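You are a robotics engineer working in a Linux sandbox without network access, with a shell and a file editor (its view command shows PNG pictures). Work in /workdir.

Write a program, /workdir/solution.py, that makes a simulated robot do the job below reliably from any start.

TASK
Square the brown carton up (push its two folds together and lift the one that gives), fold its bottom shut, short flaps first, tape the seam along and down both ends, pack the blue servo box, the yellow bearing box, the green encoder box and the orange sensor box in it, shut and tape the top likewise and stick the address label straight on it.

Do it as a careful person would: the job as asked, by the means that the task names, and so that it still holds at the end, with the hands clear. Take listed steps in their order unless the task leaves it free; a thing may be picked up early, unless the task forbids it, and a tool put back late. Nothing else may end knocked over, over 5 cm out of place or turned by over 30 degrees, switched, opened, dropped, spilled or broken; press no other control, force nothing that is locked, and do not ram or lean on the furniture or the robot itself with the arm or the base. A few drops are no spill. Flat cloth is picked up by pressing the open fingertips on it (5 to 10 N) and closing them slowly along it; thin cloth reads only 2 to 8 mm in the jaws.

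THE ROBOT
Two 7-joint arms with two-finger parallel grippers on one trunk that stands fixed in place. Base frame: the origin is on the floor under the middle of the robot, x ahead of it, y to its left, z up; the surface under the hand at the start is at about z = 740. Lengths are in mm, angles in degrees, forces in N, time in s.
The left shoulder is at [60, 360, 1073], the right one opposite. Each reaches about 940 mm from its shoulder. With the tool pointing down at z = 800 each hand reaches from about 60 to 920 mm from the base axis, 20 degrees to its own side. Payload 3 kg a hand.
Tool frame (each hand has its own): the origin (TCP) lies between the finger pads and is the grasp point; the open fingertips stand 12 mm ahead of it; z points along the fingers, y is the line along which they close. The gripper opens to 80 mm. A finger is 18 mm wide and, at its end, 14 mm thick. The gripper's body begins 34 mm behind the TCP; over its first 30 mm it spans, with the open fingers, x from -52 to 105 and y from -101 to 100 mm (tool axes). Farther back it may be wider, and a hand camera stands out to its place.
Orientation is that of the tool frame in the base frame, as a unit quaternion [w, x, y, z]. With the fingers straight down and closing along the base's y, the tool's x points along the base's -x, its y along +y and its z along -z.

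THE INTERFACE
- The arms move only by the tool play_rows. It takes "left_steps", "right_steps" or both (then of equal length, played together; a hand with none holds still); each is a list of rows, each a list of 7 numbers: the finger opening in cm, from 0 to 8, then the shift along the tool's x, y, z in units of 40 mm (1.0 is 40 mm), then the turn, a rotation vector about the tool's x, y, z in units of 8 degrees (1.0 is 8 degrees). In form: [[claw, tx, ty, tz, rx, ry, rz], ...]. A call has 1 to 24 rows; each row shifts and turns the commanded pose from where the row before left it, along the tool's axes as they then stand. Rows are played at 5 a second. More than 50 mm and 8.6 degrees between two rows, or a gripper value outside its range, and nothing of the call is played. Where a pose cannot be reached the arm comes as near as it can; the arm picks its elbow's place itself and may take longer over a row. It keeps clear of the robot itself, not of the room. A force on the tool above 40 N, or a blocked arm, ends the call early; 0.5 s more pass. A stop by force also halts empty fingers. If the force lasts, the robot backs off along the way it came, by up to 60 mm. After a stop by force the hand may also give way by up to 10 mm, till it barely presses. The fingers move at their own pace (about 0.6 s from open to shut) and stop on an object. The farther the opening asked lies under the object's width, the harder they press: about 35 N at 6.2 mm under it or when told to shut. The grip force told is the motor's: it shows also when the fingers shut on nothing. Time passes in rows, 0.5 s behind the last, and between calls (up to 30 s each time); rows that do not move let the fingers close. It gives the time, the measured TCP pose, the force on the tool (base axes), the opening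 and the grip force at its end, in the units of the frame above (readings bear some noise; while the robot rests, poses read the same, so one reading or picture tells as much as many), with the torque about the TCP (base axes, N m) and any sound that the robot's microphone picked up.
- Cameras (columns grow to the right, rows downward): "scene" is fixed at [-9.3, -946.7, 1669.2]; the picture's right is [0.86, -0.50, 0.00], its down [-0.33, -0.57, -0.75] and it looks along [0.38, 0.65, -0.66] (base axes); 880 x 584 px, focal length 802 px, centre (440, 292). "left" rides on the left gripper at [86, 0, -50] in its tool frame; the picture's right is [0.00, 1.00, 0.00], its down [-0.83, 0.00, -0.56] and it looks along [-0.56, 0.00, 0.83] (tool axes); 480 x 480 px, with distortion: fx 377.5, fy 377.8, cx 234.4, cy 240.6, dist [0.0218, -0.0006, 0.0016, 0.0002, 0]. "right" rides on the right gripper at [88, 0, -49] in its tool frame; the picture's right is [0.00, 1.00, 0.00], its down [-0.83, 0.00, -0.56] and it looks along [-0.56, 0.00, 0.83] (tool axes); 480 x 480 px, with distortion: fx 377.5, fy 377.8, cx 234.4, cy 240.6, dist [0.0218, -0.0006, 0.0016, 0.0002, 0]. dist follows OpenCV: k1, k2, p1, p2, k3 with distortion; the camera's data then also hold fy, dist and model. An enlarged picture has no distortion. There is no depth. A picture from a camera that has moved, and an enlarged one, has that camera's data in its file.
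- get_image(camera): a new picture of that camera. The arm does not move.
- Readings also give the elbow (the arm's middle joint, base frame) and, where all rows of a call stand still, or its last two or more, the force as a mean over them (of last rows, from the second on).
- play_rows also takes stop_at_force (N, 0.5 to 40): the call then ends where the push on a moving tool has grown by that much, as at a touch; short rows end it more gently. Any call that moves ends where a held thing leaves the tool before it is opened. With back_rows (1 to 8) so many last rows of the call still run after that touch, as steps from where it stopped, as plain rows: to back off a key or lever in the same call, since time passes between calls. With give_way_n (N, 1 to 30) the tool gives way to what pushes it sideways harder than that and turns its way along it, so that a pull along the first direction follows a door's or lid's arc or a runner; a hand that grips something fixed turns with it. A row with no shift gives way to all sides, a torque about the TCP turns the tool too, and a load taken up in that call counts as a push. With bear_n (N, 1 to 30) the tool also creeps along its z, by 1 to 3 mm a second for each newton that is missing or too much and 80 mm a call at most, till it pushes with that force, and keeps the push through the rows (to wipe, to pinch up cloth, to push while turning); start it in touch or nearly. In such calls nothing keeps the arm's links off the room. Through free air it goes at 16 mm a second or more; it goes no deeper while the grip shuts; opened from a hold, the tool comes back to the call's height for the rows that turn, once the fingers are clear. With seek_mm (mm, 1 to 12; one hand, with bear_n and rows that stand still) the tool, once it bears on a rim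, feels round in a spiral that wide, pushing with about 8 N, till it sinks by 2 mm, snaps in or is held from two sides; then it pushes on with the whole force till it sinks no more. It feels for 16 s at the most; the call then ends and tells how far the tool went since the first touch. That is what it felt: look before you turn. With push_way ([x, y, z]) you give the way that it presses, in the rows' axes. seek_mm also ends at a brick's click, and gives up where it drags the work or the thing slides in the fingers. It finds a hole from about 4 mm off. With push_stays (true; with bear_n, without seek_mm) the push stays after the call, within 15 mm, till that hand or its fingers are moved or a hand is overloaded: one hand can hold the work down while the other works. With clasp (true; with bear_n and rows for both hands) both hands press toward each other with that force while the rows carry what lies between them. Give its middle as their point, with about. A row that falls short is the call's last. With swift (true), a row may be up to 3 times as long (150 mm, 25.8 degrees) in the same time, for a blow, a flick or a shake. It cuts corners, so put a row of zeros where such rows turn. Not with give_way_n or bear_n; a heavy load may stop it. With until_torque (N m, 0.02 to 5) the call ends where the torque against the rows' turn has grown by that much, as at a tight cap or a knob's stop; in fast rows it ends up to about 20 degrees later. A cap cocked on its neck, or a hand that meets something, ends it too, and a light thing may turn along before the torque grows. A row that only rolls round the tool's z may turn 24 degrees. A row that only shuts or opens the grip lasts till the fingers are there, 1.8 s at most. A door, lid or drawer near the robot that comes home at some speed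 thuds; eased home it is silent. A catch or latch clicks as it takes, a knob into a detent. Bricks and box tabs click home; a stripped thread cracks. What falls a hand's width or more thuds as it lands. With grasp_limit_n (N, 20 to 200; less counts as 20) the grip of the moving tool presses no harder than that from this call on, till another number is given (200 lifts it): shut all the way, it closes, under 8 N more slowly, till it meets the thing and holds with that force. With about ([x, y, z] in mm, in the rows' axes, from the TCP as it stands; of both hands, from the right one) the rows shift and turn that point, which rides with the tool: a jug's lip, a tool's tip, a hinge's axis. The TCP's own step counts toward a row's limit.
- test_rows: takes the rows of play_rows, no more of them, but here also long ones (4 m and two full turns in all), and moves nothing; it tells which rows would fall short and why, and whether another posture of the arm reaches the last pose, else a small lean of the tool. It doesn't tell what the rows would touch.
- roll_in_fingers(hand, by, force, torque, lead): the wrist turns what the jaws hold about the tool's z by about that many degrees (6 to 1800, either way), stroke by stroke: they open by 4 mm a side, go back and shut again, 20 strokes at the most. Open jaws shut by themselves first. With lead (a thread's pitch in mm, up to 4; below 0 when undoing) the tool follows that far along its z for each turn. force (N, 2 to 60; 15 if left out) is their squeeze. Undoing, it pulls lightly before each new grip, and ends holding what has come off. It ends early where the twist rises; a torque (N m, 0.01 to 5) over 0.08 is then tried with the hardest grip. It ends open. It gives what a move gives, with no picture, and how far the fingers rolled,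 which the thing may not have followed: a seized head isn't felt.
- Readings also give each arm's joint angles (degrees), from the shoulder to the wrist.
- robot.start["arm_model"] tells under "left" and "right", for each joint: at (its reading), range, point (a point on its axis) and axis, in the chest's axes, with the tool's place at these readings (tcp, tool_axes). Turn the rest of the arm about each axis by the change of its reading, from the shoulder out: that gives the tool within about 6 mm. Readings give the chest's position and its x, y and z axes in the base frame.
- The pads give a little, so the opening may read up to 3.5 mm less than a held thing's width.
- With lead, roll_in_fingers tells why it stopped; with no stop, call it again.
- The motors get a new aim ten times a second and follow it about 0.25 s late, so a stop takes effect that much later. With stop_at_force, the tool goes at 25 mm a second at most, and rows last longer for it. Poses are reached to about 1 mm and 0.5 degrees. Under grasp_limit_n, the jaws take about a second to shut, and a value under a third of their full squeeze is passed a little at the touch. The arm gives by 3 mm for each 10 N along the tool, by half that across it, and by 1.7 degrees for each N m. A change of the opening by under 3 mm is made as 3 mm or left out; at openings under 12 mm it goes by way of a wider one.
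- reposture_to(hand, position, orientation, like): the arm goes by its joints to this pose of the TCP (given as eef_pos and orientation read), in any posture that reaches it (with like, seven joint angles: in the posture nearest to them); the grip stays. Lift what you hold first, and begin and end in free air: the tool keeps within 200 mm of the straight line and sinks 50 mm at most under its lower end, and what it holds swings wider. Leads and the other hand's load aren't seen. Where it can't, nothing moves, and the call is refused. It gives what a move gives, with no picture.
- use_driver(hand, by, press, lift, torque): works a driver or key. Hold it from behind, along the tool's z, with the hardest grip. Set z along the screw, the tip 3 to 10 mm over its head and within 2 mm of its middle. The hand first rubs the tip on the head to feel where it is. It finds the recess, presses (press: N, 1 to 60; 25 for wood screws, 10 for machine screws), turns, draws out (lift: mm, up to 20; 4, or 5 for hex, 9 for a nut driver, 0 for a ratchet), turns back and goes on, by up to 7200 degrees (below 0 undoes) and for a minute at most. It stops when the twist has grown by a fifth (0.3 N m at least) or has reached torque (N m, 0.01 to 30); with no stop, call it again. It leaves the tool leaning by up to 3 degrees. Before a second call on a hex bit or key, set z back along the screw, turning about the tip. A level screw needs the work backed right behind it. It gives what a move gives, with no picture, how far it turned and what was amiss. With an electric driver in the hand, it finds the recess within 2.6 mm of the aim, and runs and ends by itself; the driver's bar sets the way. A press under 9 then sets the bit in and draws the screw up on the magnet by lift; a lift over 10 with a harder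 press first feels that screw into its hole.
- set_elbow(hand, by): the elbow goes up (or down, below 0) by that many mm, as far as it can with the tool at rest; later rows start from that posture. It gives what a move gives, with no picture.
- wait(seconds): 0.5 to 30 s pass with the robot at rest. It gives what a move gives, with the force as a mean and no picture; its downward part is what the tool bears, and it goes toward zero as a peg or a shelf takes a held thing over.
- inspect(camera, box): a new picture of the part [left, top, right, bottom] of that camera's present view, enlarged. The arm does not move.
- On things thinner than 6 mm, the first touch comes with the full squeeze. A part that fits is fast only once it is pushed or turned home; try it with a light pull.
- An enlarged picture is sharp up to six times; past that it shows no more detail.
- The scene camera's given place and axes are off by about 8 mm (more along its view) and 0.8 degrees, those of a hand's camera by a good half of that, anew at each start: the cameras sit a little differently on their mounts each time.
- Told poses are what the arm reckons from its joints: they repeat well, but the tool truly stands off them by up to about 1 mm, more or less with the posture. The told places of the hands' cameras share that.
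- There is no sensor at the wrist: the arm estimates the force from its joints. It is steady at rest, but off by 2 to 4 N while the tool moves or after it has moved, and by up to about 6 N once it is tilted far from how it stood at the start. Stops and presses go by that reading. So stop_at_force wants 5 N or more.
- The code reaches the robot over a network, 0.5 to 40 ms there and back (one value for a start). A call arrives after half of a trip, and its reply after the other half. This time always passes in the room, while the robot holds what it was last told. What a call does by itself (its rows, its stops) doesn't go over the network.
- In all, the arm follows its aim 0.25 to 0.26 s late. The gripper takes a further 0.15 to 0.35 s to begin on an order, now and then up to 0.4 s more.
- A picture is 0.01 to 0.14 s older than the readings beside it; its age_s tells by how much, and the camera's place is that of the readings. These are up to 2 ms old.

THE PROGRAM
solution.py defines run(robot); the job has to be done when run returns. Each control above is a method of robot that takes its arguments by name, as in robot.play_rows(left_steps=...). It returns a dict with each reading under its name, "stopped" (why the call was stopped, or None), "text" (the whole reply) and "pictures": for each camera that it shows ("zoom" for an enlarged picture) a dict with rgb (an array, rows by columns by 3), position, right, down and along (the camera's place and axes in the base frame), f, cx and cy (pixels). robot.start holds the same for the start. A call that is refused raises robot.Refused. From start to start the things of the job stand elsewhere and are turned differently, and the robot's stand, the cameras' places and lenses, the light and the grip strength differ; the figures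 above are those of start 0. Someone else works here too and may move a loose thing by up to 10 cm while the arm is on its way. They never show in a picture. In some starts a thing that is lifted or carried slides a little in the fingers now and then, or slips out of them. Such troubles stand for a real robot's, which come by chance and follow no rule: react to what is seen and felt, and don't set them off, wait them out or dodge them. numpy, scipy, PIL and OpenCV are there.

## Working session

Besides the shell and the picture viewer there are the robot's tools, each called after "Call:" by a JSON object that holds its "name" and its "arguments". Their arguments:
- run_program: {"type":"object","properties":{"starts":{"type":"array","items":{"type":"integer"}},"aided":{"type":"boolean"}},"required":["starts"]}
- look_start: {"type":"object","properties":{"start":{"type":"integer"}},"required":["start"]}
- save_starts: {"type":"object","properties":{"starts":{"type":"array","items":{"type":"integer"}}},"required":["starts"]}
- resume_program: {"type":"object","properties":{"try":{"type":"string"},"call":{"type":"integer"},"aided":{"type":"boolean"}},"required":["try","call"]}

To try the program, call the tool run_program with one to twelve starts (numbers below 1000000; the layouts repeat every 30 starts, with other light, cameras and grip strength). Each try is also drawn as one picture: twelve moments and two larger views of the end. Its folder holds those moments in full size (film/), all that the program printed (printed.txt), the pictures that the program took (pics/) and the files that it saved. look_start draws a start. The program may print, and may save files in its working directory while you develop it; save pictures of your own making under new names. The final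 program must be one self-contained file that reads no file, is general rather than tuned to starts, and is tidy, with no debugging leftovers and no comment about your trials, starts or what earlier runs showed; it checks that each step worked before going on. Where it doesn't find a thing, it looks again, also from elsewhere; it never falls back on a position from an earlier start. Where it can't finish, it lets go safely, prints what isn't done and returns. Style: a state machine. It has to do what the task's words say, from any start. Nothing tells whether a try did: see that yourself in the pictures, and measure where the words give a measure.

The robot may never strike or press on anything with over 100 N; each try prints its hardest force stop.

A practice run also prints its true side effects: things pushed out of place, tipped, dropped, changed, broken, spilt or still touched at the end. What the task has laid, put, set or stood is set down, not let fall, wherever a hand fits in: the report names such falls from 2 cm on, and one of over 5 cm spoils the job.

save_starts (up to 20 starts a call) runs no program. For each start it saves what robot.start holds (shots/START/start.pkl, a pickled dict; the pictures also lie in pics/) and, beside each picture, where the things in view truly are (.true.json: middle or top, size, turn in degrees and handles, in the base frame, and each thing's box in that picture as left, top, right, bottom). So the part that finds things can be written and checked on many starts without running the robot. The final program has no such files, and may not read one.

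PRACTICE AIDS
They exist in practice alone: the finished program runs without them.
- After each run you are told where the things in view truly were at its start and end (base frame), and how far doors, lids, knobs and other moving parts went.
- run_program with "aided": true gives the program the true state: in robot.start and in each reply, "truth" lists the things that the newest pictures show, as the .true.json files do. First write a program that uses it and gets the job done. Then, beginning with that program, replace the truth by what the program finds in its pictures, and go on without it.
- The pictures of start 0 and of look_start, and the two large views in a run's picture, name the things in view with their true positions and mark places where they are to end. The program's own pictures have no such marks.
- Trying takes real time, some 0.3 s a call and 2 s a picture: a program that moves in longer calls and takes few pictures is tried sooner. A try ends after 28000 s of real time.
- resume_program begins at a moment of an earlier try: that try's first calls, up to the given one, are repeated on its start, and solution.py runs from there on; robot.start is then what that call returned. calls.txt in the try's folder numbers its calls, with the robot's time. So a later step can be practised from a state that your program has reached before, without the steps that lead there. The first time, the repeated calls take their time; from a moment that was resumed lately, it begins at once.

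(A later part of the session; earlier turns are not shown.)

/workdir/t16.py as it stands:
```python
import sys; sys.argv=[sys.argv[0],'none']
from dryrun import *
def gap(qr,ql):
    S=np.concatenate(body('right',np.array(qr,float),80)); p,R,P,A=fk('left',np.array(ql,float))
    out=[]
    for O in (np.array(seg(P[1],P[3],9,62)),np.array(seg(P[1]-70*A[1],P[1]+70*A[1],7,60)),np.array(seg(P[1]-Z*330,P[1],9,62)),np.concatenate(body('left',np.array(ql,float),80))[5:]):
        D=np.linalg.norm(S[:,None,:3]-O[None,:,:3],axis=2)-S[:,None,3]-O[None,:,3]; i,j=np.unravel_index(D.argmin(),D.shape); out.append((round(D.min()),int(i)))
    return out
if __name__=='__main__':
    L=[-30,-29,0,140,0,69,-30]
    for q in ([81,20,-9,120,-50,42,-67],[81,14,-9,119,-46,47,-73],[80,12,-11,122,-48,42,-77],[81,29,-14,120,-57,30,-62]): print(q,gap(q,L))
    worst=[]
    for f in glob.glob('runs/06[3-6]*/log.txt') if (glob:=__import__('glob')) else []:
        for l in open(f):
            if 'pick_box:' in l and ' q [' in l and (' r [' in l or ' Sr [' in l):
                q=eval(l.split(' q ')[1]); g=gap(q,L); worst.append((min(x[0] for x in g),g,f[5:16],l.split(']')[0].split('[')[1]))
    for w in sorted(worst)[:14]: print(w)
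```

```bash
cd /workdir; cat src/devhead.py src/devtail.py; cat rs.py; cat dryrun.py; cat t17.py
```

```text
# ======== DEV overlay (logging, dumps) ========
import builtins, pickle, time, traceback
np.set_printoptions(precision=1,suppress=True,linewidth=200)
def log(*a):
    with open('log.txt','a') as f: builtins.print(*a,file=f)
DEV=dict(n=0,tag='',truth={},calls=0,verbose=True)
def note_truth(r):
    if r.get('truth'):
        DEV['truth']={t['name'].replace('brown carton ',''):t for t in r['truth']}
def flapstate():
    t=DEV['truth']
    return ' '.join(''.join(w[0] for w in n.split())+'=%g'%t[n]['now'] for n in sorted(t) if 'now' in t[n] and abs(t[n]['now'])>.5)
_play,_settle,_grip=Arms.play,Arms.settle,Arms.grip
def _line(s,hs,what):
    note_truth(s.reply)
    for k in s.reply:
        if 'joints allow' not in k and not k.startswith(('left_','right_','chest','hardest')) and k not in('clock','stopped','text','pictures','truth','stops so far'): log('  ??',k,str(s.reply[k])[:200])
    if s.reply['stopped']: log('  stopped:',s.reply['stopped'][:200])
    fr=traceback.extract_stack()[:-2]
    who=[f for f in fr if f.name not in('go','both','shift','play','<lambda>')][-1]
    for h in hs:
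        p,R=s.pose(h)
        log('%.1f'%s.reply['clock'],'%s:%d'%(who.name,who.lineno),what+h[0],np.round(s.aim[h][0]).astype(int),'e',p-s.aim[h][0],'F',s.force(h),'op',s.opening(h),*(['gf',s.reply[h+'_gripper_force']] if what=='G' else []),'q',np.round(s.reply[h+'_joint angles']).astype(int).tolist())
def play(s,paths,*a,**k):
    try: return _play(s,paths,*a,**k)
    finally: _line(s,paths,'')
def settle(s,h,*a,**k):
    try: return _settle(s,h,*a,**k)
    finally: _line(s,[h],'S')
def grip(s,h,*a,**k):
    try: return _grip(s,h,*a,**k)
    finally: _line(s,[h],'G')
def picture(s,hand):
    r=s.robot.get_image(camera=hand); pic=r['pictures'][hand]; note_truth(r)
    DEV['n']+=1
    meta={k:v for k,v in pic.items() if k!='rgb'}
    with open('v%03d.pkl'%DEV['n'],'wb') as f:
        pickle.dump(dict(meta=meta,png=cv2.imencode('.png',pic['rgb'])[1].tobytes(),hand=hand,tag=DEV['tag'],truth=r.get('truth'),pose=s.pose(hand),opening=s.opening(hand),other=s.pose([h for h in HANDS if h!=hand][0])),f)
    return pic
Arms.play,Arms.settle,Arms.grip,Arms.picture=play,settle,grip,picture

class Counting:
    def __init__(s,robot): s.robot=robot; s.start=robot.start; s.Refused=robot.Refused
    def __getattr__(s,name):
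        f=getattr(s.robot,name)
        def call(**k):
            try: r=f(**k)
            except s.robot.Refused as e: log('  REFUSED',name,str(e)[:200]); raise
            DEV['calls']+=1
            if 'left_eef_pos' in r: DEV['moved']=DEV['calls']
            return r
        return call
_view=Job.view
def view(s,hand):
    v=_view(s,hand); v.T=dict(DEV['truth']); v.n=DEV['n']; return v
Job.view=view
def freeze(v):
    if isinstance(v,(Carton,Solid)): return ('@'+type(v).__name__,dict(v.__dict__))
    if isinstance(v,dict): return {k:freeze(x) for k,x in v.items()}
    if isinstance(v,(list,tuple)): return type(v)(freeze(x) for x in v)
    return v
def thaw(v):
    if isinstance(v,tuple) and len(v)==2 and isinstance(v[0],str) and v[0][0]=='@': return globals()[v[0][1:]](**v[1])
    if isinstance(v,dict): return {k:thaw(x) for k,x in v.items()}
    if isinstance(v,(list,tuple)): return type(v)(thaw(x) for x in v)
    return v
class StopHere(Exception): pass
_step=Job.step
def step(s,state):
    DEV['tag']='calib' if state=='calibrate' else state; DEV['k']=DEV.get('k',0)+1; DEV['job']=s
    log('== #%d'%DEV['k'],state,'t=%.0f'%s.arms.reply['clock'],'call',DEV.get('moved',0),'cpu %.0f'%time.process_time())
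    with open('state%03d.pkl'%DEV['k'],'wb') as f: pickle.dump(dict(job={k:freeze(v) for k,v in s.__dict__.items() if k!='arms'},state=state,aim=s.arms.aim,jaws=s.arms.jaws,call=DEV.get('moved',0),n=DEV['n'],k=DEV['k'],model=s.arms.model,chest=s.arms.chest),f)
    stop=globals().get('STOP_AT')
    if stop and eval(stop,dict(globals(),s=s,state=state,k=DEV['k'])): raise StopHere
    if state=='recover':
        DEV['recovers']=DEV.get('recovers',0)+1
        if DEV['recovers']>globals().get('MAX_RECOVER',99): s.view('left'); s.view('right'); raise StopHere
    return _step(s,state)
Job.step=step
def print(*a): builtins.print(*a); log('  PRINT',*a)
def run(robot):
    robot=Counting(robot); state='calibrate'
    if 'RESUME' in globals():
        import base64
        d=pickle.loads(base64.b64decode(RESUME)); robot.start=dict(robot.start,arm_model=d['model']); robot.start['chest position']=d['chest']
    job=Job(robot)
    if 'RESUME' in globals():
        job.__dict__.update({k:thaw(v) for k,v in d['job'].items()})
        job.arms.aim,job.arms.jaws=d['aim'],d['jaws']; DEV.update(calls=d['call'],moved=d['call'],n=d['n'],k=d['k']-1); state=globals().get('FORCE_STATE',d['state'])
    try: globals().get('experiment',Job.run)(job,state)
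    except StopHere: pass
def merged(views):
    T={}
    for v in views: T.update(v.T)
    return T
def true_carton(T,guess):
    P=lambda n: vec(*T[n]['pivot'])
    parts={n:t for n,t in T.items() if 'pivot' in t}
    k=T.get('brown carton')
    for end,stance in (('bottom','bottom up'),('top','upright')):
        fl={n.split()[0]:t for n,t in parts.items() if end+' flap' in n}
        zc=Carton(stance,0,0,0).centre[2]
        if ({'front','back'}<=set(fl) or {'left','right'}<=set(fl)) and all(abs(t['pivot'][2]-zc-49)<9 for t in fl.values()):
            pv={n:at_height(t['pivot'],0) for n,t in fl.items()}
            if 'front' in fl and 'back' in fl: c=(pv['front']+pv['back'])/2; h=heading_of(pv['front']-pv['back'])+90
            if 'left' in fl and 'right' in fl: c=(pv['left']+pv['right'])/2; h=heading_of(pv['left']-pv['right'])
            h=wrap(h-45,180)+45; ang=[90.]*4
            for n,t in fl.items():
                d=pv[n]-c; ang[int(np.argmax([d@way(h),-d@way(h),d@way(h+90),-d@way(h+90)]))]=t['now']
            return Carton(stance,c[0],c[1],h,90,tuple(ang))
    if 'right wall' in parts and abs(T['right wall']['axis'][2])<.2:
        w=-vec(*T['right wall']['axis']); u=np.cross(w,Z); sh=T['right wall']['now']
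        if abs(P('right wall')[2]-743)<6 and abs(wrap(heading_of(u)+90))<50:
            if sh<10 and 'back wall' in T: u=unit(at_height(P('back wall')-P('right wall'),0))
            c=P('right wall')+unit(u)*(80*cosd(sh)-110); return Carton('lying',c[0],c[1],heading_of(u),sh)
    if k and abs(k['centre'][2]-854)<6:
        w=[n for n in parts if n.endswith('wall')]; a=vec(*T[w[0]]['axis']); h=wrap(heading_of(a),180); kc=vec(*k['centre']); n=way(h+90)
        c=kc+n*82*np.sign((vec(*T[w[0]]['centre'])-kc)@n); return Carton('on end',c[0],c[1],h)
    log('  no truth',{n:(t.get('pivot'),t.get('now')) for n,t in parts.items()},k)
def fmt(c): return c and '%s %.1f %.1f h%.1f s%.0f %s'%(c.stance,c.x,c.y,c.heading,c.shear,np.round(c.flaps).astype(int).tolist())
def fs(b): return b and '%s h%.1f tilt %.0f'%(b.centre,b.heading,math.degrees(math.acos(min(1,abs(b.axes[2]).max()))))
def ft(T,name):
    t=[v for n,v in T.items() if n.startswith(name)]
    return t and '%s h%s tilt %s'%(t[0]['centre'],t[0].get('yaw'),t[0].get('tilt'))
_find_carton=find_carton
def find_carton(views,guesses):
    T=merged(views); t0=time.process_time()
    try: t=true_carton(T,guesses[0]) if T else None
    except Exception as e: t=None
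    with open('c%03d.pkl'%views[-1].n,'wb') as f: pickle.dump(dict(views=[v.n for v in views],guesses=[g.__dict__ for g in guesses],truth=t and t.__dict__),f)
    seen=_find_carton(views,guesses)
    log('  CARTON v%d'%views[-1].n,'seen',fmt(seen),'%.2f'%evidence([Outlines(v) for v in views],seen.shape())[1] if seen else '','| true',fmt(t),'| %.0fs'%(time.process_time()-t0))
    return seen
_find_gun,_find_box,_find_label,_closely,_taped=find_gun,find_box,find_label,Job.look_closely,taped_places
def share(views,b): return '%.2f'%evidence([Outlines(v) for v in views],b.shape())[1] if b else ''
def find_gun(vs):
    view=vs[-1]; g=_find_gun(vs); t=view.T.get('red tape gun')
    log('  GUN v%d'%view.n,fs(g),share(vs,g),'| true',t and (vec(*t['centre'])-88*way(t['yaw'])-17.5*way(t['yaw']+90),t['yaw'],t['tilt'])); return g
def find_box(outlines,name):
    b=_find_box(outlines,name); vs=[o.view for o in outlines]
    log('  BOX v%d'%vs[-1].n,name,fs(b),share(vs,b),'| true',ft(merged(vs),name)); return b
def find_label(vs,*a):
    b=_find_label(vs,*a); log('  LABEL v%d'%vs[-1].n,fs(b),share(vs,b),'| true',ft(merged(vs),'address label')); return b
_best_solid=best_solid
def best_solid(*a,**k):
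    DEV['best']=_best_solid(*a,**k); return DEV['best']
def look_closely(s,thing,*a,**k):
    try: return _closely(s,thing,*a,**k)
    finally: log('  CLOSE v%d'%DEV['n'],fs(thing),'->',fs(DEV['best']))
Job.look_closely=look_closely
def taped_places(view,carton,places):
    r=_taped(view,carton,places); log('  TAPE v%d'%view.n,''.join('#' if x else '.' for x in r)); return r
# rs.py run k [STOP_AT] [FORCE_STATE]: build a dev solution that resumes at state #k of a run
import sys,glob,pickle,base64,os,subprocess
d=glob.glob('/workdir/runs/'+sys.argv[1]+'*')[0]; raw=open(d+'/state%03d.pkl'%int(sys.argv[2]),'rb').read(); st=pickle.loads(raw)
subprocess.run(['/workdir/mk.sh',os.environ.get('MK','dev')])
with open('/workdir/solution.py','a') as f:
    f.write('\nRESUME=%r\n'%base64.b64encode(raw).decode())
    if len(sys.argv)>3 and sys.argv[3]: f.write('STOP_AT=%r\n'%sys.argv[3])
    if len(sys.argv)>4: f.write('FORCE_STATE=%r\n'%sys.argv[4])
print('try',os.path.basename(d),'call',st['call'],st['state'])
import dry,sys,traceback,builtins
from dry import *
PAR['lim']=.005
np.set_printoptions(precision=0,suppress=True,linewidth=200)
exec(open('src/core.py').read()+open('src/sight.py').read()+open('src/job.py').read())
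LEAF=[(733,-203,-94),(737,-201,-96),(721,-183,-98),(725,-206,-74),(743,-173,-73),(732,-191,-84),(735,-181,-80),(720,-189,-85),(756,-238,-101)]
def seg(a,b,n,r): return [np.r_[a+(b-a)*t,r] for t in np.linspace(0,1,n)]
def body(h,q,op):
    p,R,P,A=fk(h,q); T=lambda *v:p+R@vec(*v)
    arm=seg(P[1],P[3],5,62)+seg(P[3]-50*A[3],P[3]+50*A[3],2,60)+seg(P[3],P[5],7,55)+seg(P[5]-55*A[5],P[5]+55*A[5],3,52)+seg(T(0,0,-150),T(0,0,-245),3,48)
    hand=[x for z in(-54,-88) for x in seg(T(0,-80,z),T(0,80,z),7,21)]+seg(T(100,-8,-55),T(100,8,-55),2,19)+seg(T(-36,0,-72),T(-36,0,-82),2,17)
    fing=[x for s in(-1,1) for x in seg(T(0,s*(op/2+7),3),T(0,s*(op/2+12),-30),3,9)]
    return np.array(arm),np.array(hand),np.array(fing)
def gun(h,q):
    if h!='right' or not(STATE[0]=='tape' and robot.op[h]<25): return np.zeros((0,4))
    p,R=fk(h,q)[:2]; T=lambda *g:p+R@GUN_GRIP[1].T@(vec(*g)-vec(5.5,0,0)-GUN_GRIP[0])
    return np.array(seg(T(-50,0,0),T(60,0,0),5,14)+[np.r_[T(130+37*cosd(a),26+37*sind(a),z),18] for a in range(0,360,45) for z in(-10,10)]+seg(T(235,-34,-13),T(235,-34,13),2,13))
def shoulder(h,q):
    G=gun(h,q)
    if not len(G): return 999
    p,R,P,A=fk(h,q); S=np.array(seg(P[1]-70*A[1],P[1]+70*A[1],7,60)+seg(P[1]-Z*250,P[1],6,62)+seg(P[1],P[3],5,62))
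    return (np.linalg.norm(G[:,None,:3]-S[None,:,:3],axis=2)-G[:,None,3]-S[None,:,3]).min()
def boxd(S,c,R,half):
    d=np.abs((S[:,:3]-c)@R)-half; return (np.linalg.norm(np.maximum(d,0),axis=1)+np.minimum(d.max(1),0)-S[:,3]).min()
def leaf(S):
    out=[]
    for x,y,yaw in LEAF:
        u=way(yaw); w=np.cross(Z,u); e=Z*cosd(30)+w*sind(30); out.append(boxd(S,vec(x,y,740)-102*w+e*153,np.column_stack([u,e,np.cross(u,e)]),vec(210,153,1)))
    return min(out)
def cartond(S,c):
    if c.stance=='lying': return boxd(S,c.centre,rot(Z,c.heading),vec(110+80*abs(cosd(c.shear)),131,c.centre[2]-740))
    if c.stance=='on end': return boxd(S,c.centre+way(c.heading)*39,rot(Z,c.heading),vec(92,84,114))
    up=51+81*max(cosd(f) for f in c.flaps); lo=c.centre[2]-740
    return boxd(S,c.centre+Z*(up-lo)/2,rot(Z,c.heading),vec(114,84,(up+lo)/2))
robot=Dry(int(sys.argv[2]) if len(sys.argv)>2 else 1); job=Job(robot); ONLY=sys.argv[1].split(',') if len(sys.argv)>1 and sys.argv[1] else None
STATE=['']
def report(hs,what,carton):
    tr=robot.trace[:]; robot.trace.clear()
    if ONLY and STATE[0] not in ONLY or not tr: return
    who=[f for f in traceback.extract_stack()[:-2] if f.name not in('go','both','shift','play','<lambda>','glide')][-1]
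    for h in hs:
        o=[k for k in HANDS if k!=h][0]; m={}
        for t in tr[::2]+tr[-1:]:
            a,b,f=body(h,t[h],robot.op[h]); S=np.r_[a,b,f,gun(h,t[h])]; O=np.concatenate(body(o,t[o],robot.op[o])); AB=np.r_[a[5:],b]
            v=dict(butt=shoulder(h,t[h]),lim=np.minimum(t[h]-LO,HI-t[h]).min(),arms=(np.linalg.norm(S[:,None,:3]-O[None,:,:3],axis=2)-S[:,None,3]-O[None,:,3]).min(),leaf=leaf(S),gun=boxd(AB,vec(470,-515,769),np.eye(3),vec(150,75,29)),board=boxd(AB,vec(385,135,765),np.eye(3),vec(105,120,25)),feed=boxd(AB,vec(595,120,778),np.eye(3),vec(95,100,38)),table=(AB[:,2]-AB[:,3]).min()-740,carton=cartond(S,carton))
            for k in v: m[k]=min(m.get(k,1e9),v[k])
        e=np.linalg.norm(fk(h,robot.q[h])[0]-job.arms.aim[h][0]); q=robot.q[h]
        lim=dict(butt=60,lim=10,arms=60,leaf=20,gun=15,board=15,feed=15,table=15,carton=25)
        bad=' '.join('%s=%d'%(k,m[k]) for k in m if m[k]<lim[k] and (k!='carton' or what=='S' or who.name in('aim_camera',)))+(' ERR %.0f'%e if e>2 else '')+(' DRIFT' if abs(q[2])>62 else '')
        if bad or ONLY: builtins.print('  %s:%d'%(who.name,who.lineno),what+h[0],job.arms.aim[h][0],'q',np.round(q).astype(int).tolist(),bad)
_p,_s=Arms.play,Arms.settle
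def play(s,paths,*a,**k): r=_p(s,paths,*a,**k); report(paths,'',job.carton); return r
def settle(s,h,*a,**k): _s(s,h,*a,**k); report([h],'S',job.carton)
Arms.play,Arms.settle=play,settle
Job.view=lambda s,h:None
_step=Job.step
def step(s,st):
    if st!='survey': builtins.print('==',st,'t=%d'%robot.t)
    STATE[0]=st; SEEN.add(st); return _step(s,st)
Job.step=step
import os
ENV=lambda k,d:[float(x) for x in os.environ.get(k,d).split(',')]
mount_errors=lambda *v:({h:np.zeros(6) for h in HANDS},999)
colour_gains=lambda v:1
Outlines=lambda v:None
CARTON=ENV('CARTON','400,-190,-110'); job.carton=job.last_seen=Carton('lying',*CARTON,2)
find_carton=lambda v,g:g[0]
G=ENV('GUN','440,-535,5')
find_gun=lambda v:replace(gun_model(),centre=vec(G[0],G[1],769)-88*way(G[2])-17.5*way(G[2]+90),axes=rot(Z,G[2]))
SL=dict(blue=(-45,47),green=(-45,-37),orange=(49,-37),yellow=(49,48)); B=ENV('BOARD','385,135,-92')
BOXES={n:replace(box_model(n),centre=vec(B[0],B[1],749+BOX_SIZES[n][2]/2)+way(B[2])*SL[n][0]+way(B[2]+90)*SL[n][1],axes=rot(Z,B[2])) for n in SL}
find_box=lambda v,n:BOXES[n]
L=ENV('LABEL','555,110,0')
SEEN=set()
find_label=lambda v,z,r:Solid(vec(L[0],L[1],z[2]),rot(Z,L[2] if z[2]==FEEDER_TOP else job.carton.heading),vec(75,50,.1),[]) if z[2]==FEEDER_TOP or 'stick_label' in SEEN else None
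best_solid=lambda o,seeds,*a,**k:seeds[0]
evidence=lambda *a:(1,1)
taped_places=lambda v,c,p:np.ones(len(p),bool)
_grip=Arms.grip
def grip(s,h,op,**k):
    robot.held={'take_gun':21,'pick_box':WIDTH[0]}.get(STATE[0],0)*(op==0)
    return _grip(s,h,op,**k)
Arms.grip=grip
WIDTH=[0]; _grips=Job.grips
def grips(s,b):
    g=_grips(s,b); WIDTH[0]=g[0][2]; builtins.print('   grip',[n for n in b if b[n] is g[0][0]],'side %.0f width %.0f'%g[0][1:]); return g
Job.grips=grips
_down=Job.set_box_down
def set_down(s,pose):
    _down(s,pose); n=[n for n in BOXES if tuple(BOX_SIZES[n])==tuple(s.box[0].size)][0]; BOXES[n]=replace(BOXES[n],centre=pose[0]-Z*(BOX_SIZES[n][2]/2-BOX_DEPTH))
Job.set_box_down=set_down
if __name__=='__main__':
    if os.environ.get('FROM'):
        exec(os.environ['FROM'])
    else: job.run()
    print('t=%d'%robot.t)
from t16 import *
import dryrun,io,contextlib
dryrun.report=lambda *a:None
L=[-30,-29,0,140,0,69,-30]
job.carton=Carton('upright',*eval(os.environ.get('C','PACK_STATION')),90,(0,0,-52,-52))
Job.set_box_down=lambda s,pose:s.arms.go('right',pose)
for x,y in eval(os.environ.get('P','[(280,100),(280,200),(280,280),(360,200),(360,290),(460,270),(360,-40),(460,-60),(300,-80)]')):
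    row=[]
    for side in (20,0,-30,-60,-90,-120,-150,-180,-200):
        box=replace(box_model('green'),centre=vec(x,y,757)); res=[]
        try:
            job.arms.settle('right',PARK['right']); job.arms.settle('right',looking(vec(470,70,1100),vec(390,135,770),0)); robot.trace.clear()
            job.arms.settle('right',job.at_box(box,side,200)); job.arms.go('right',job.at_box(box,side),job.at_box(box,side,210))
            tr=robot.trace[:]; g=min(min(a for a,b in gap(t['right'],L)[1:]) for t in tr[::2]); lim=min(np.minimum(t['right']-LO,HI-t['right']).min() for t in tr)
            q0=robot.q['right'].copy(),robot.cmd['right'],job.arms.aim['right']
            for packed in ({},{'a':replace(box,centre=job.carton.point(0,-39,0))}):
                robot.q['right'],robot.cmd['right'],job.arms.aim['right']=q0[0].copy(),q0[1],q0[2]; robot.trace.clear()
                job.packed=packed; job.box=(box,side,40); job.stow_box()
                res.append(min(np.minimum(t['right']-LO,HI-t['right']).min() for t in robot.trace))
            p,r=job.at_box(box,side); k=np.linalg.norm((p-245*r[:,2])[:2]-(60,360))-202
            row.append('%d(%d)/%d/%d,%d'%(min(g,99),min(k,99),min(lim,9),min(res[0],9),min(res[1],9)))
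        except Trouble as e: row.append('--')
    print((x,y),*row)
```

```bash
cd /workdir; for f in $(grep -l "left the tool" runs/*/log.txt); do echo "## $f"; grep -B3 -A1 "stopped:.*left the tool" $f | cut -c1-150; done | head -120
```

```text
## runs/058_start4/log.txt
600.8 pick_box:1186 r [335 167 779] e [-0.   0.1 -0.7] F [ 0.2 -1.5 -2.1] op 79.6 q [79, 36, -15, 119, -70, 23, -54]
602.4 pick_box:1189 Gr [335 167 779] e [0.1 0.2 0.2] F [ 0.2 -2.8 -2.4] op 61.8 gf 24.8 q [79, 36, -15, 119, -70, 23, -54]
  ?? stopped in row 4 (right hand) the held thing left the tool; the commanded pose is now the measured one
  stopped: stopped in row 4 (right hand): the held thing left the tool; the commanded pose is now the measured one
603.8 pick_box:1193 r [335 167 839] e [0. 0. 0.] F [ 0.3 -1.5 -2. ] op 52.1 q [78, 27, -14, 123, -64, 26, -62]
## runs/060_start3/log.txt
245.9 take_gun:1071 r [ 424 -551  769] e [-0.2 -0.4 -0.3] F [ 0.9 -0.2  0.6] op 41.9 q [-49, 22, 19, 156, 7, -4, -48]
247.5 take_gun:1073 Gr [ 424 -551  769] e [-0.2  0.  -0.2] F [ 1.5 -1.6 -0.4] op 21.9 gf 30.1 q [-49, 22, 19, 156, 7, -4, -48]
  ?? stopped in row 5 (right hand) the held thing left the tool; the commanded pose is now the measured one
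  stopped: stopped in row 5 (right hand): the held thing left the tool; the commanded pose is now the measured one
248.9 take_gun:1076 r [ 447 -547  840] e [0. 0. 0.] F [ 1.5 -0.6  0.5] op 0.0 q [-19, 11, -5, 143, -10, 37, -25]
--
== #40 stow_box t=689 call 322 cpu 104
  ?? heard thud
  ?? stopped in row 5 (right hand) the held thing left the tool; the commanded pose is now the measured one
  stopped: stopped in row 5 (right hand): the held thing left the tool; the commanded pose is now the measured one
690.0 stow_box:1231 r [367 -26 990] e [0. 0. 0.] F [1.6 1.7 0.2] op 39.8 q [56, -8, 2, 144, -45, 53, -62]
--
1193.5 take_gun:1071 r [ 422 -554  769] e [ 0.1 -0.   0.4] F [ 2.2 -1.2  1.6] op 41.9 q [-50, 22, 20, 155, 9, -3, -51]
1195.3 take_gun:1073 Gr [ 422 -554  769] e [ 0.  -0.   0.3] F [0.9 0.8 4.5] op 21.9 gf 29.7 q [-50, 22, 20, 155, 9, -3, -51]
  ?? stopped in row 7 (right hand) the held thing left the tool; the commanded pose is now the measured one
  stopped: stopped in row 7 (right hand): the held thing left the tool; the commanded pose is now the measured one
1197.2 take_gun:1076 r [ 468 -545  871] e [0. 0. 0.] F [2.2 1.5 1.6] op 0.0 q [-15, 13, -6, 132, -13, 56, -21]
## runs/062_start3/log.txt
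243.7 take_gun:1071 r [ 424 -551  769] e [-0.6 -0.7  0. ] F [ 2.  -1.4  1.1] op 41.9 q [-49, 22, 19, 155, 8, -4, -49]
245.3 take_gun:1073 Gr [ 424 -551  769] e [-0.7 -0.5  0.1] F [ 1.8 -1.   1.3] op 21.9 gf 29.7 q [-49, 22, 19, 155, 8, -4, -49]
  ?? stopped in row 5 (right hand) the held thing left the tool; the commanded pose is now the measured one
  stopped: stopped in row 5 (right hand): the held thing left the tool; the commanded pose is now the measured one
246.6 take_gun:1076 r [ 449 -547  842] e [0. 0. 0.] F [ 0.9 -1.1  1.4] op 0.0 q [-18, 11, -5, 142, -10, 38, -25]
--
453.6 take_gun:1073 Gr [ 428 -566  769] e [-0.8  0.2 -0.1] F [1.3 0.7 1.3] op 21.9 gf 30.3 q [-52, 22, 19, 154, 2, -2, -47]
456.5 take_gun:1076 r [ 542 -545  919] e [ 0.   0.4 -0.3] F [ 2.9  2.5 -0.8] op 21.9 q [-14, 34, 1, 94, -19, 99, -18]
  ?? stopped in row 10 (right hand) the held thing left the tool; the commanded pose is now the measured one
  stopped: stopped in row 10 (right hand): the held thing left the tool; the commanded pose is now the measured one
459.4 take_gun:1077 r [ 543 -545 1119] e [0. 0. 0.] F [2.9 0.7 1.6] op 0.0 q [-13, 24, 0, 80, -20, 122, -26]
  PRINT take_gun: stopped in row 10 (right hand): the held thing left the tool; the commanded pose is now the measured one
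== #24 recover t=459 call 201 cpu 6
  ?? stopped in row 1 (right hand) the held thing left the tool; the commanded pose is now the measured one
  stopped: stopped in row 1 (right hand): the held thing left the tool; the commanded pose is now the measured one
461.9 recover:748 Gl [ 493  -73 1259] e [-0. -0. -0.] F [1.2 0.7 2.8] op 79.7 gf 0.2 q [45, -12, 0, 122, -2, 26, 2]
## runs/065_start22/log.txt
525.7 pick_box:1226 r [346 187 778] e [ 0.1 -0.3 -0.3] F [-0.2  1.8  0.8] op 79.9 q [80, 39, -16, 115, -64, 23, -58]
527.2 pick_box:1229 Gr [346 187 778] e [ 0.1 -0.3 -0.3] F [-0.2  1.7  0.9] op 61.7 gf 25.6 q [80, 39, -16, 115, -64, 23, -58]
  ?? stopped in row 4 (right hand) the held thing left the tool; the commanded pose is now the measured one
  stopped: stopped in row 4 (right hand): the held thing left the tool; the commanded pose is now the measured one
528.8 pick_box:1233 r [346 186 838] e [0. 0. 0.] F [ 0.   1.2 -1. ] op 53.8 q [78, 30, -14, 118, -60, 27, -65]
## runs/066_start26/log.txt
781.0 pick_box:1241 r [362  54 782] e [ 0.6 -0.1 -0.2] F [ 2.4  1.4 -0.1] op 69.8 q [48, 27, 6, 132, -107, 25, -38]
782.7 pick_box:1244 Gr [362  54 782] e [ 0.5 -0.1 -0. ] F [ 2.5  1.3 -0.5] op 47.7 gf 25.6 q [48, 26, 6, 133, -107, 25, -38]
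  ?? stopped in row 4 (right hand) the held thing left the tool; the commanded pose is now the measured one
  stopped: stopped in row 4 (right hand): the held thing left the tool; the commanded pose is now the measured one
784.0 pick_box:1248 r [362  54 842] e [0. 0. 0.] F [ 2.3  1.6 -3.3] op 40.3 q [47, 17, 7, 137, -95, 24, -51]
## runs/066_start3/log.txt
702.9 pick_box:1248 r [337  66 841] e [-0.1 -0.2 -0.5] F [ 0.3  0.1 -2.7] op 47.8 q [54, 17, 7, 136, -77, 34, -48]
  ?? heard thud
  ?? stopped in row 5 (right hand) the held thing left the tool; the commanded pose is now the measured one
  stopped: stopped in row 5 (right hand): the held thing left the tool; the commanded pose is now the measured one
704.3 pick_box:1249 r [337  65 963] e [0. 0. 0.] F [ 2.8  0.3 -2. ] op 24.2 q [52, 0, 10, 140, -56, 39, -69]
## runs/066_start34/log.txt
== #54 stow_box t=875 call 409 cpu 117
  ?? heard thud
  ?? stopped in row 9 (right hand) the held thing left the tool; the commanded pose is now the measured one
  stopped: stopped in row 9 (right hand): the held thing left the tool; the commanded pose is now the measured one
877.5 stow_box:1277 r [389 -66 990] e [0. 0. 0.] F [ 0.5  0.2 -1.7] op 36.9 q [44, -11, 8, 146, -44, 52, -63]
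--
939.6 pick_box:1248 r [433  85 833] e [ 0.4 -0.1 -0.8] F [-0.3 -0.9 -1.2] op 51.9 q [59, 26, -10, 125, -82, 19, -59]
  ?? heard thud
  ?? stopped in row 5 (right hand) the held thing left the tool; the commanded pose is now the measured one
  stopped: stopped in row 5 (right hand): the held thing left the tool; the commanded pose is now the measured one
941.4 pick_box:1249 r [434  85 982] e [0. 0. 0.] F [ 1.  -0.3 -1.3] op 43.8 q [55, 6, -4, 131, -56, 28, -88]
## runs/071_start22/log.txt
21.1 experiment:1519 r [345 186 827] e [-0.5  0.3  0.4] F [ 0.3  0.3 -1.4] op 34.8 q [38, 35, 25, 112, -23, 38, -199]
  HELD green 1.3 (array([ -2.5,   3.7, -60.4]), 0)
  ?? stopped in row 1 (right hand) the held thing left the tool; the commanded pose is now the measured one
  stopped: stopped in row 1 (right hand): the held thing left the tool; the commanded pose is now the measured one
21.7 experiment:1519 r [345 186 829] e [0. 0. 0.] F [-0.8  1.1 -1.3] op 25.9 q [39, 34, 24, 112, -22, 38, -200]
--
179.3 experiment:1516 r [354  92 769] e [-0.4 -0.1  0.3] F [0.9 0.5 0.7] op 79.7 q [20, 38, 33, 125, -43, 30, -189]
180.9 experiment:1517 Gr [354  92 769] e [-0.5  0.   0.5] F [1.  0.4 0.5] op 47.8 gf 32.4 q [20, 38, 33, 125, -43, 30, -190]
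  ?? stopped in row 4 (right hand) the held thing left the tool; the commanded pose is now the measured one
  stopped: stopped in row 4 (right hand): the held thing left the tool; the commanded pose is now the measured one
182.2 experiment:1519 r [353  92 829] e [0. 0. 0.] F [-0.8  0.9 -1.1] op 37.9 q [14, 30, 41, 128, -36, 34, -194]
## runs/071_start34/log.txt
85.7 experiment:1519 r [348  75 829] e [ 0.5 -0.7 -0.3] F [ 0.8 -1.2 -2. ] op 47.7 q [8, 30, 46, 131, -39, 34, -194]
  HELD orange 1.3 (array([ 0.5, -0.3,  0.3]), 0)
  ?? stopped in row 5 (right hand) the held thing left the tool; the commanded pose is now the measured one
  stopped: stopped in row 5 (right hand): the held thing left the tool; the commanded pose is now the measured one
87.1 experiment:1519 r [348  75 902] e [0. 0. 0.] F [ 0.9  0.4 -1.1] op 31.8 q [-2, 20, 58, 132, -27, 41, -202]
```

```bash
cd /workdir; cat t16.py; cat sq.py
```

```text
import sys; sys.argv=[sys.argv[0],'none']
from dryrun import *
def gap(qr,ql):
    S=np.concatenate(body('right',np.array(qr,float),80)); p,R,P,A=fk('left',np.array(ql,float))
    out=[]
    for O in (np.array(seg(P[1],P[3],9,62)),np.array(seg(P[1]-70*A[1],P[1]+70*A[1],7,60)),np.array(seg(P[1]-Z*330,P[1],9,62)),np.concatenate(body('left',np.array(ql,float),80))[5:]):
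        D=np.linalg.norm(S[:,None,:3]-O[None,:,:3],axis=2)-S[:,None,3]-O[None,:,3]; i,j=np.unravel_index(D.argmin(),D.shape); out.append((round(D.min()),int(i)))
    return out
if __name__=='__main__':
    L=[-30,-29,0,140,0,69,-30]
    for q in ([81,20,-9,120,-50,42,-67],[81,14,-9,119,-46,47,-73],[80,12,-11,122,-48,42,-77],[81,29,-14,120,-57,30,-62]): print(q,gap(q,L))
    worst=[]
    for f in glob.glob('runs/06[3-6]*/log.txt') if (glob:=__import__('glob')) else []:
        for l in open(f):
            if 'pick_box:' in l and ' q [' in l and (' r [' in l or ' Sr [' in l):
                q=eval(l.split(' q ')[1]); g=gap(q,L); worst.append((min(x[0] for x in g),g,f[5:16],l.split(']')[0].split('[')[1]))
    for w in sorted(worst)[:14]: print(w)
# sq.py RUN : states of each try beyond the usual ones
import re,glob,sys
from collections import Counter
USUAL=dict(calibrate=1,slide_flat=1,square=1,stand_bottom_up=1,fold_both_short_flaps=1,steer=2,fold_long_flaps=2,take_gun=2,tape=2,return_gun=2,check_tape=2,swing=1,stand_upright=2,spread_long_flaps=1,count_boxes=5,pick_box=4,stow_box=4,fold_short_flap=2,check_label=2,take_label=1,stick_label=1,recover=1,withdraw=1,survey=99)
for d in sorted(glob.glob('runs/'+sys.argv[1]+'*')):
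    L=open(d+'/log.txt').read().split('\n'); c=Counter(l.split()[2] for l in L if l.startswith('== #'))
    gf=[l.split(' gf ')[1].split()[0] for l in L if 'take_gun' in l and ' gf ' in l][:1]
    print(d[9:],'gf',*gf,' '.join('%s:%d'%(k,v) for k,v in c.items() if v>USUAL.get(k,0)),'| tape',' '.join('ok' if '#' in l and '.' not in l.split()[-1] else l.split()[-1] for l in L if l.startswith('  TAPE') and len(l.split()[-1])==8))
```

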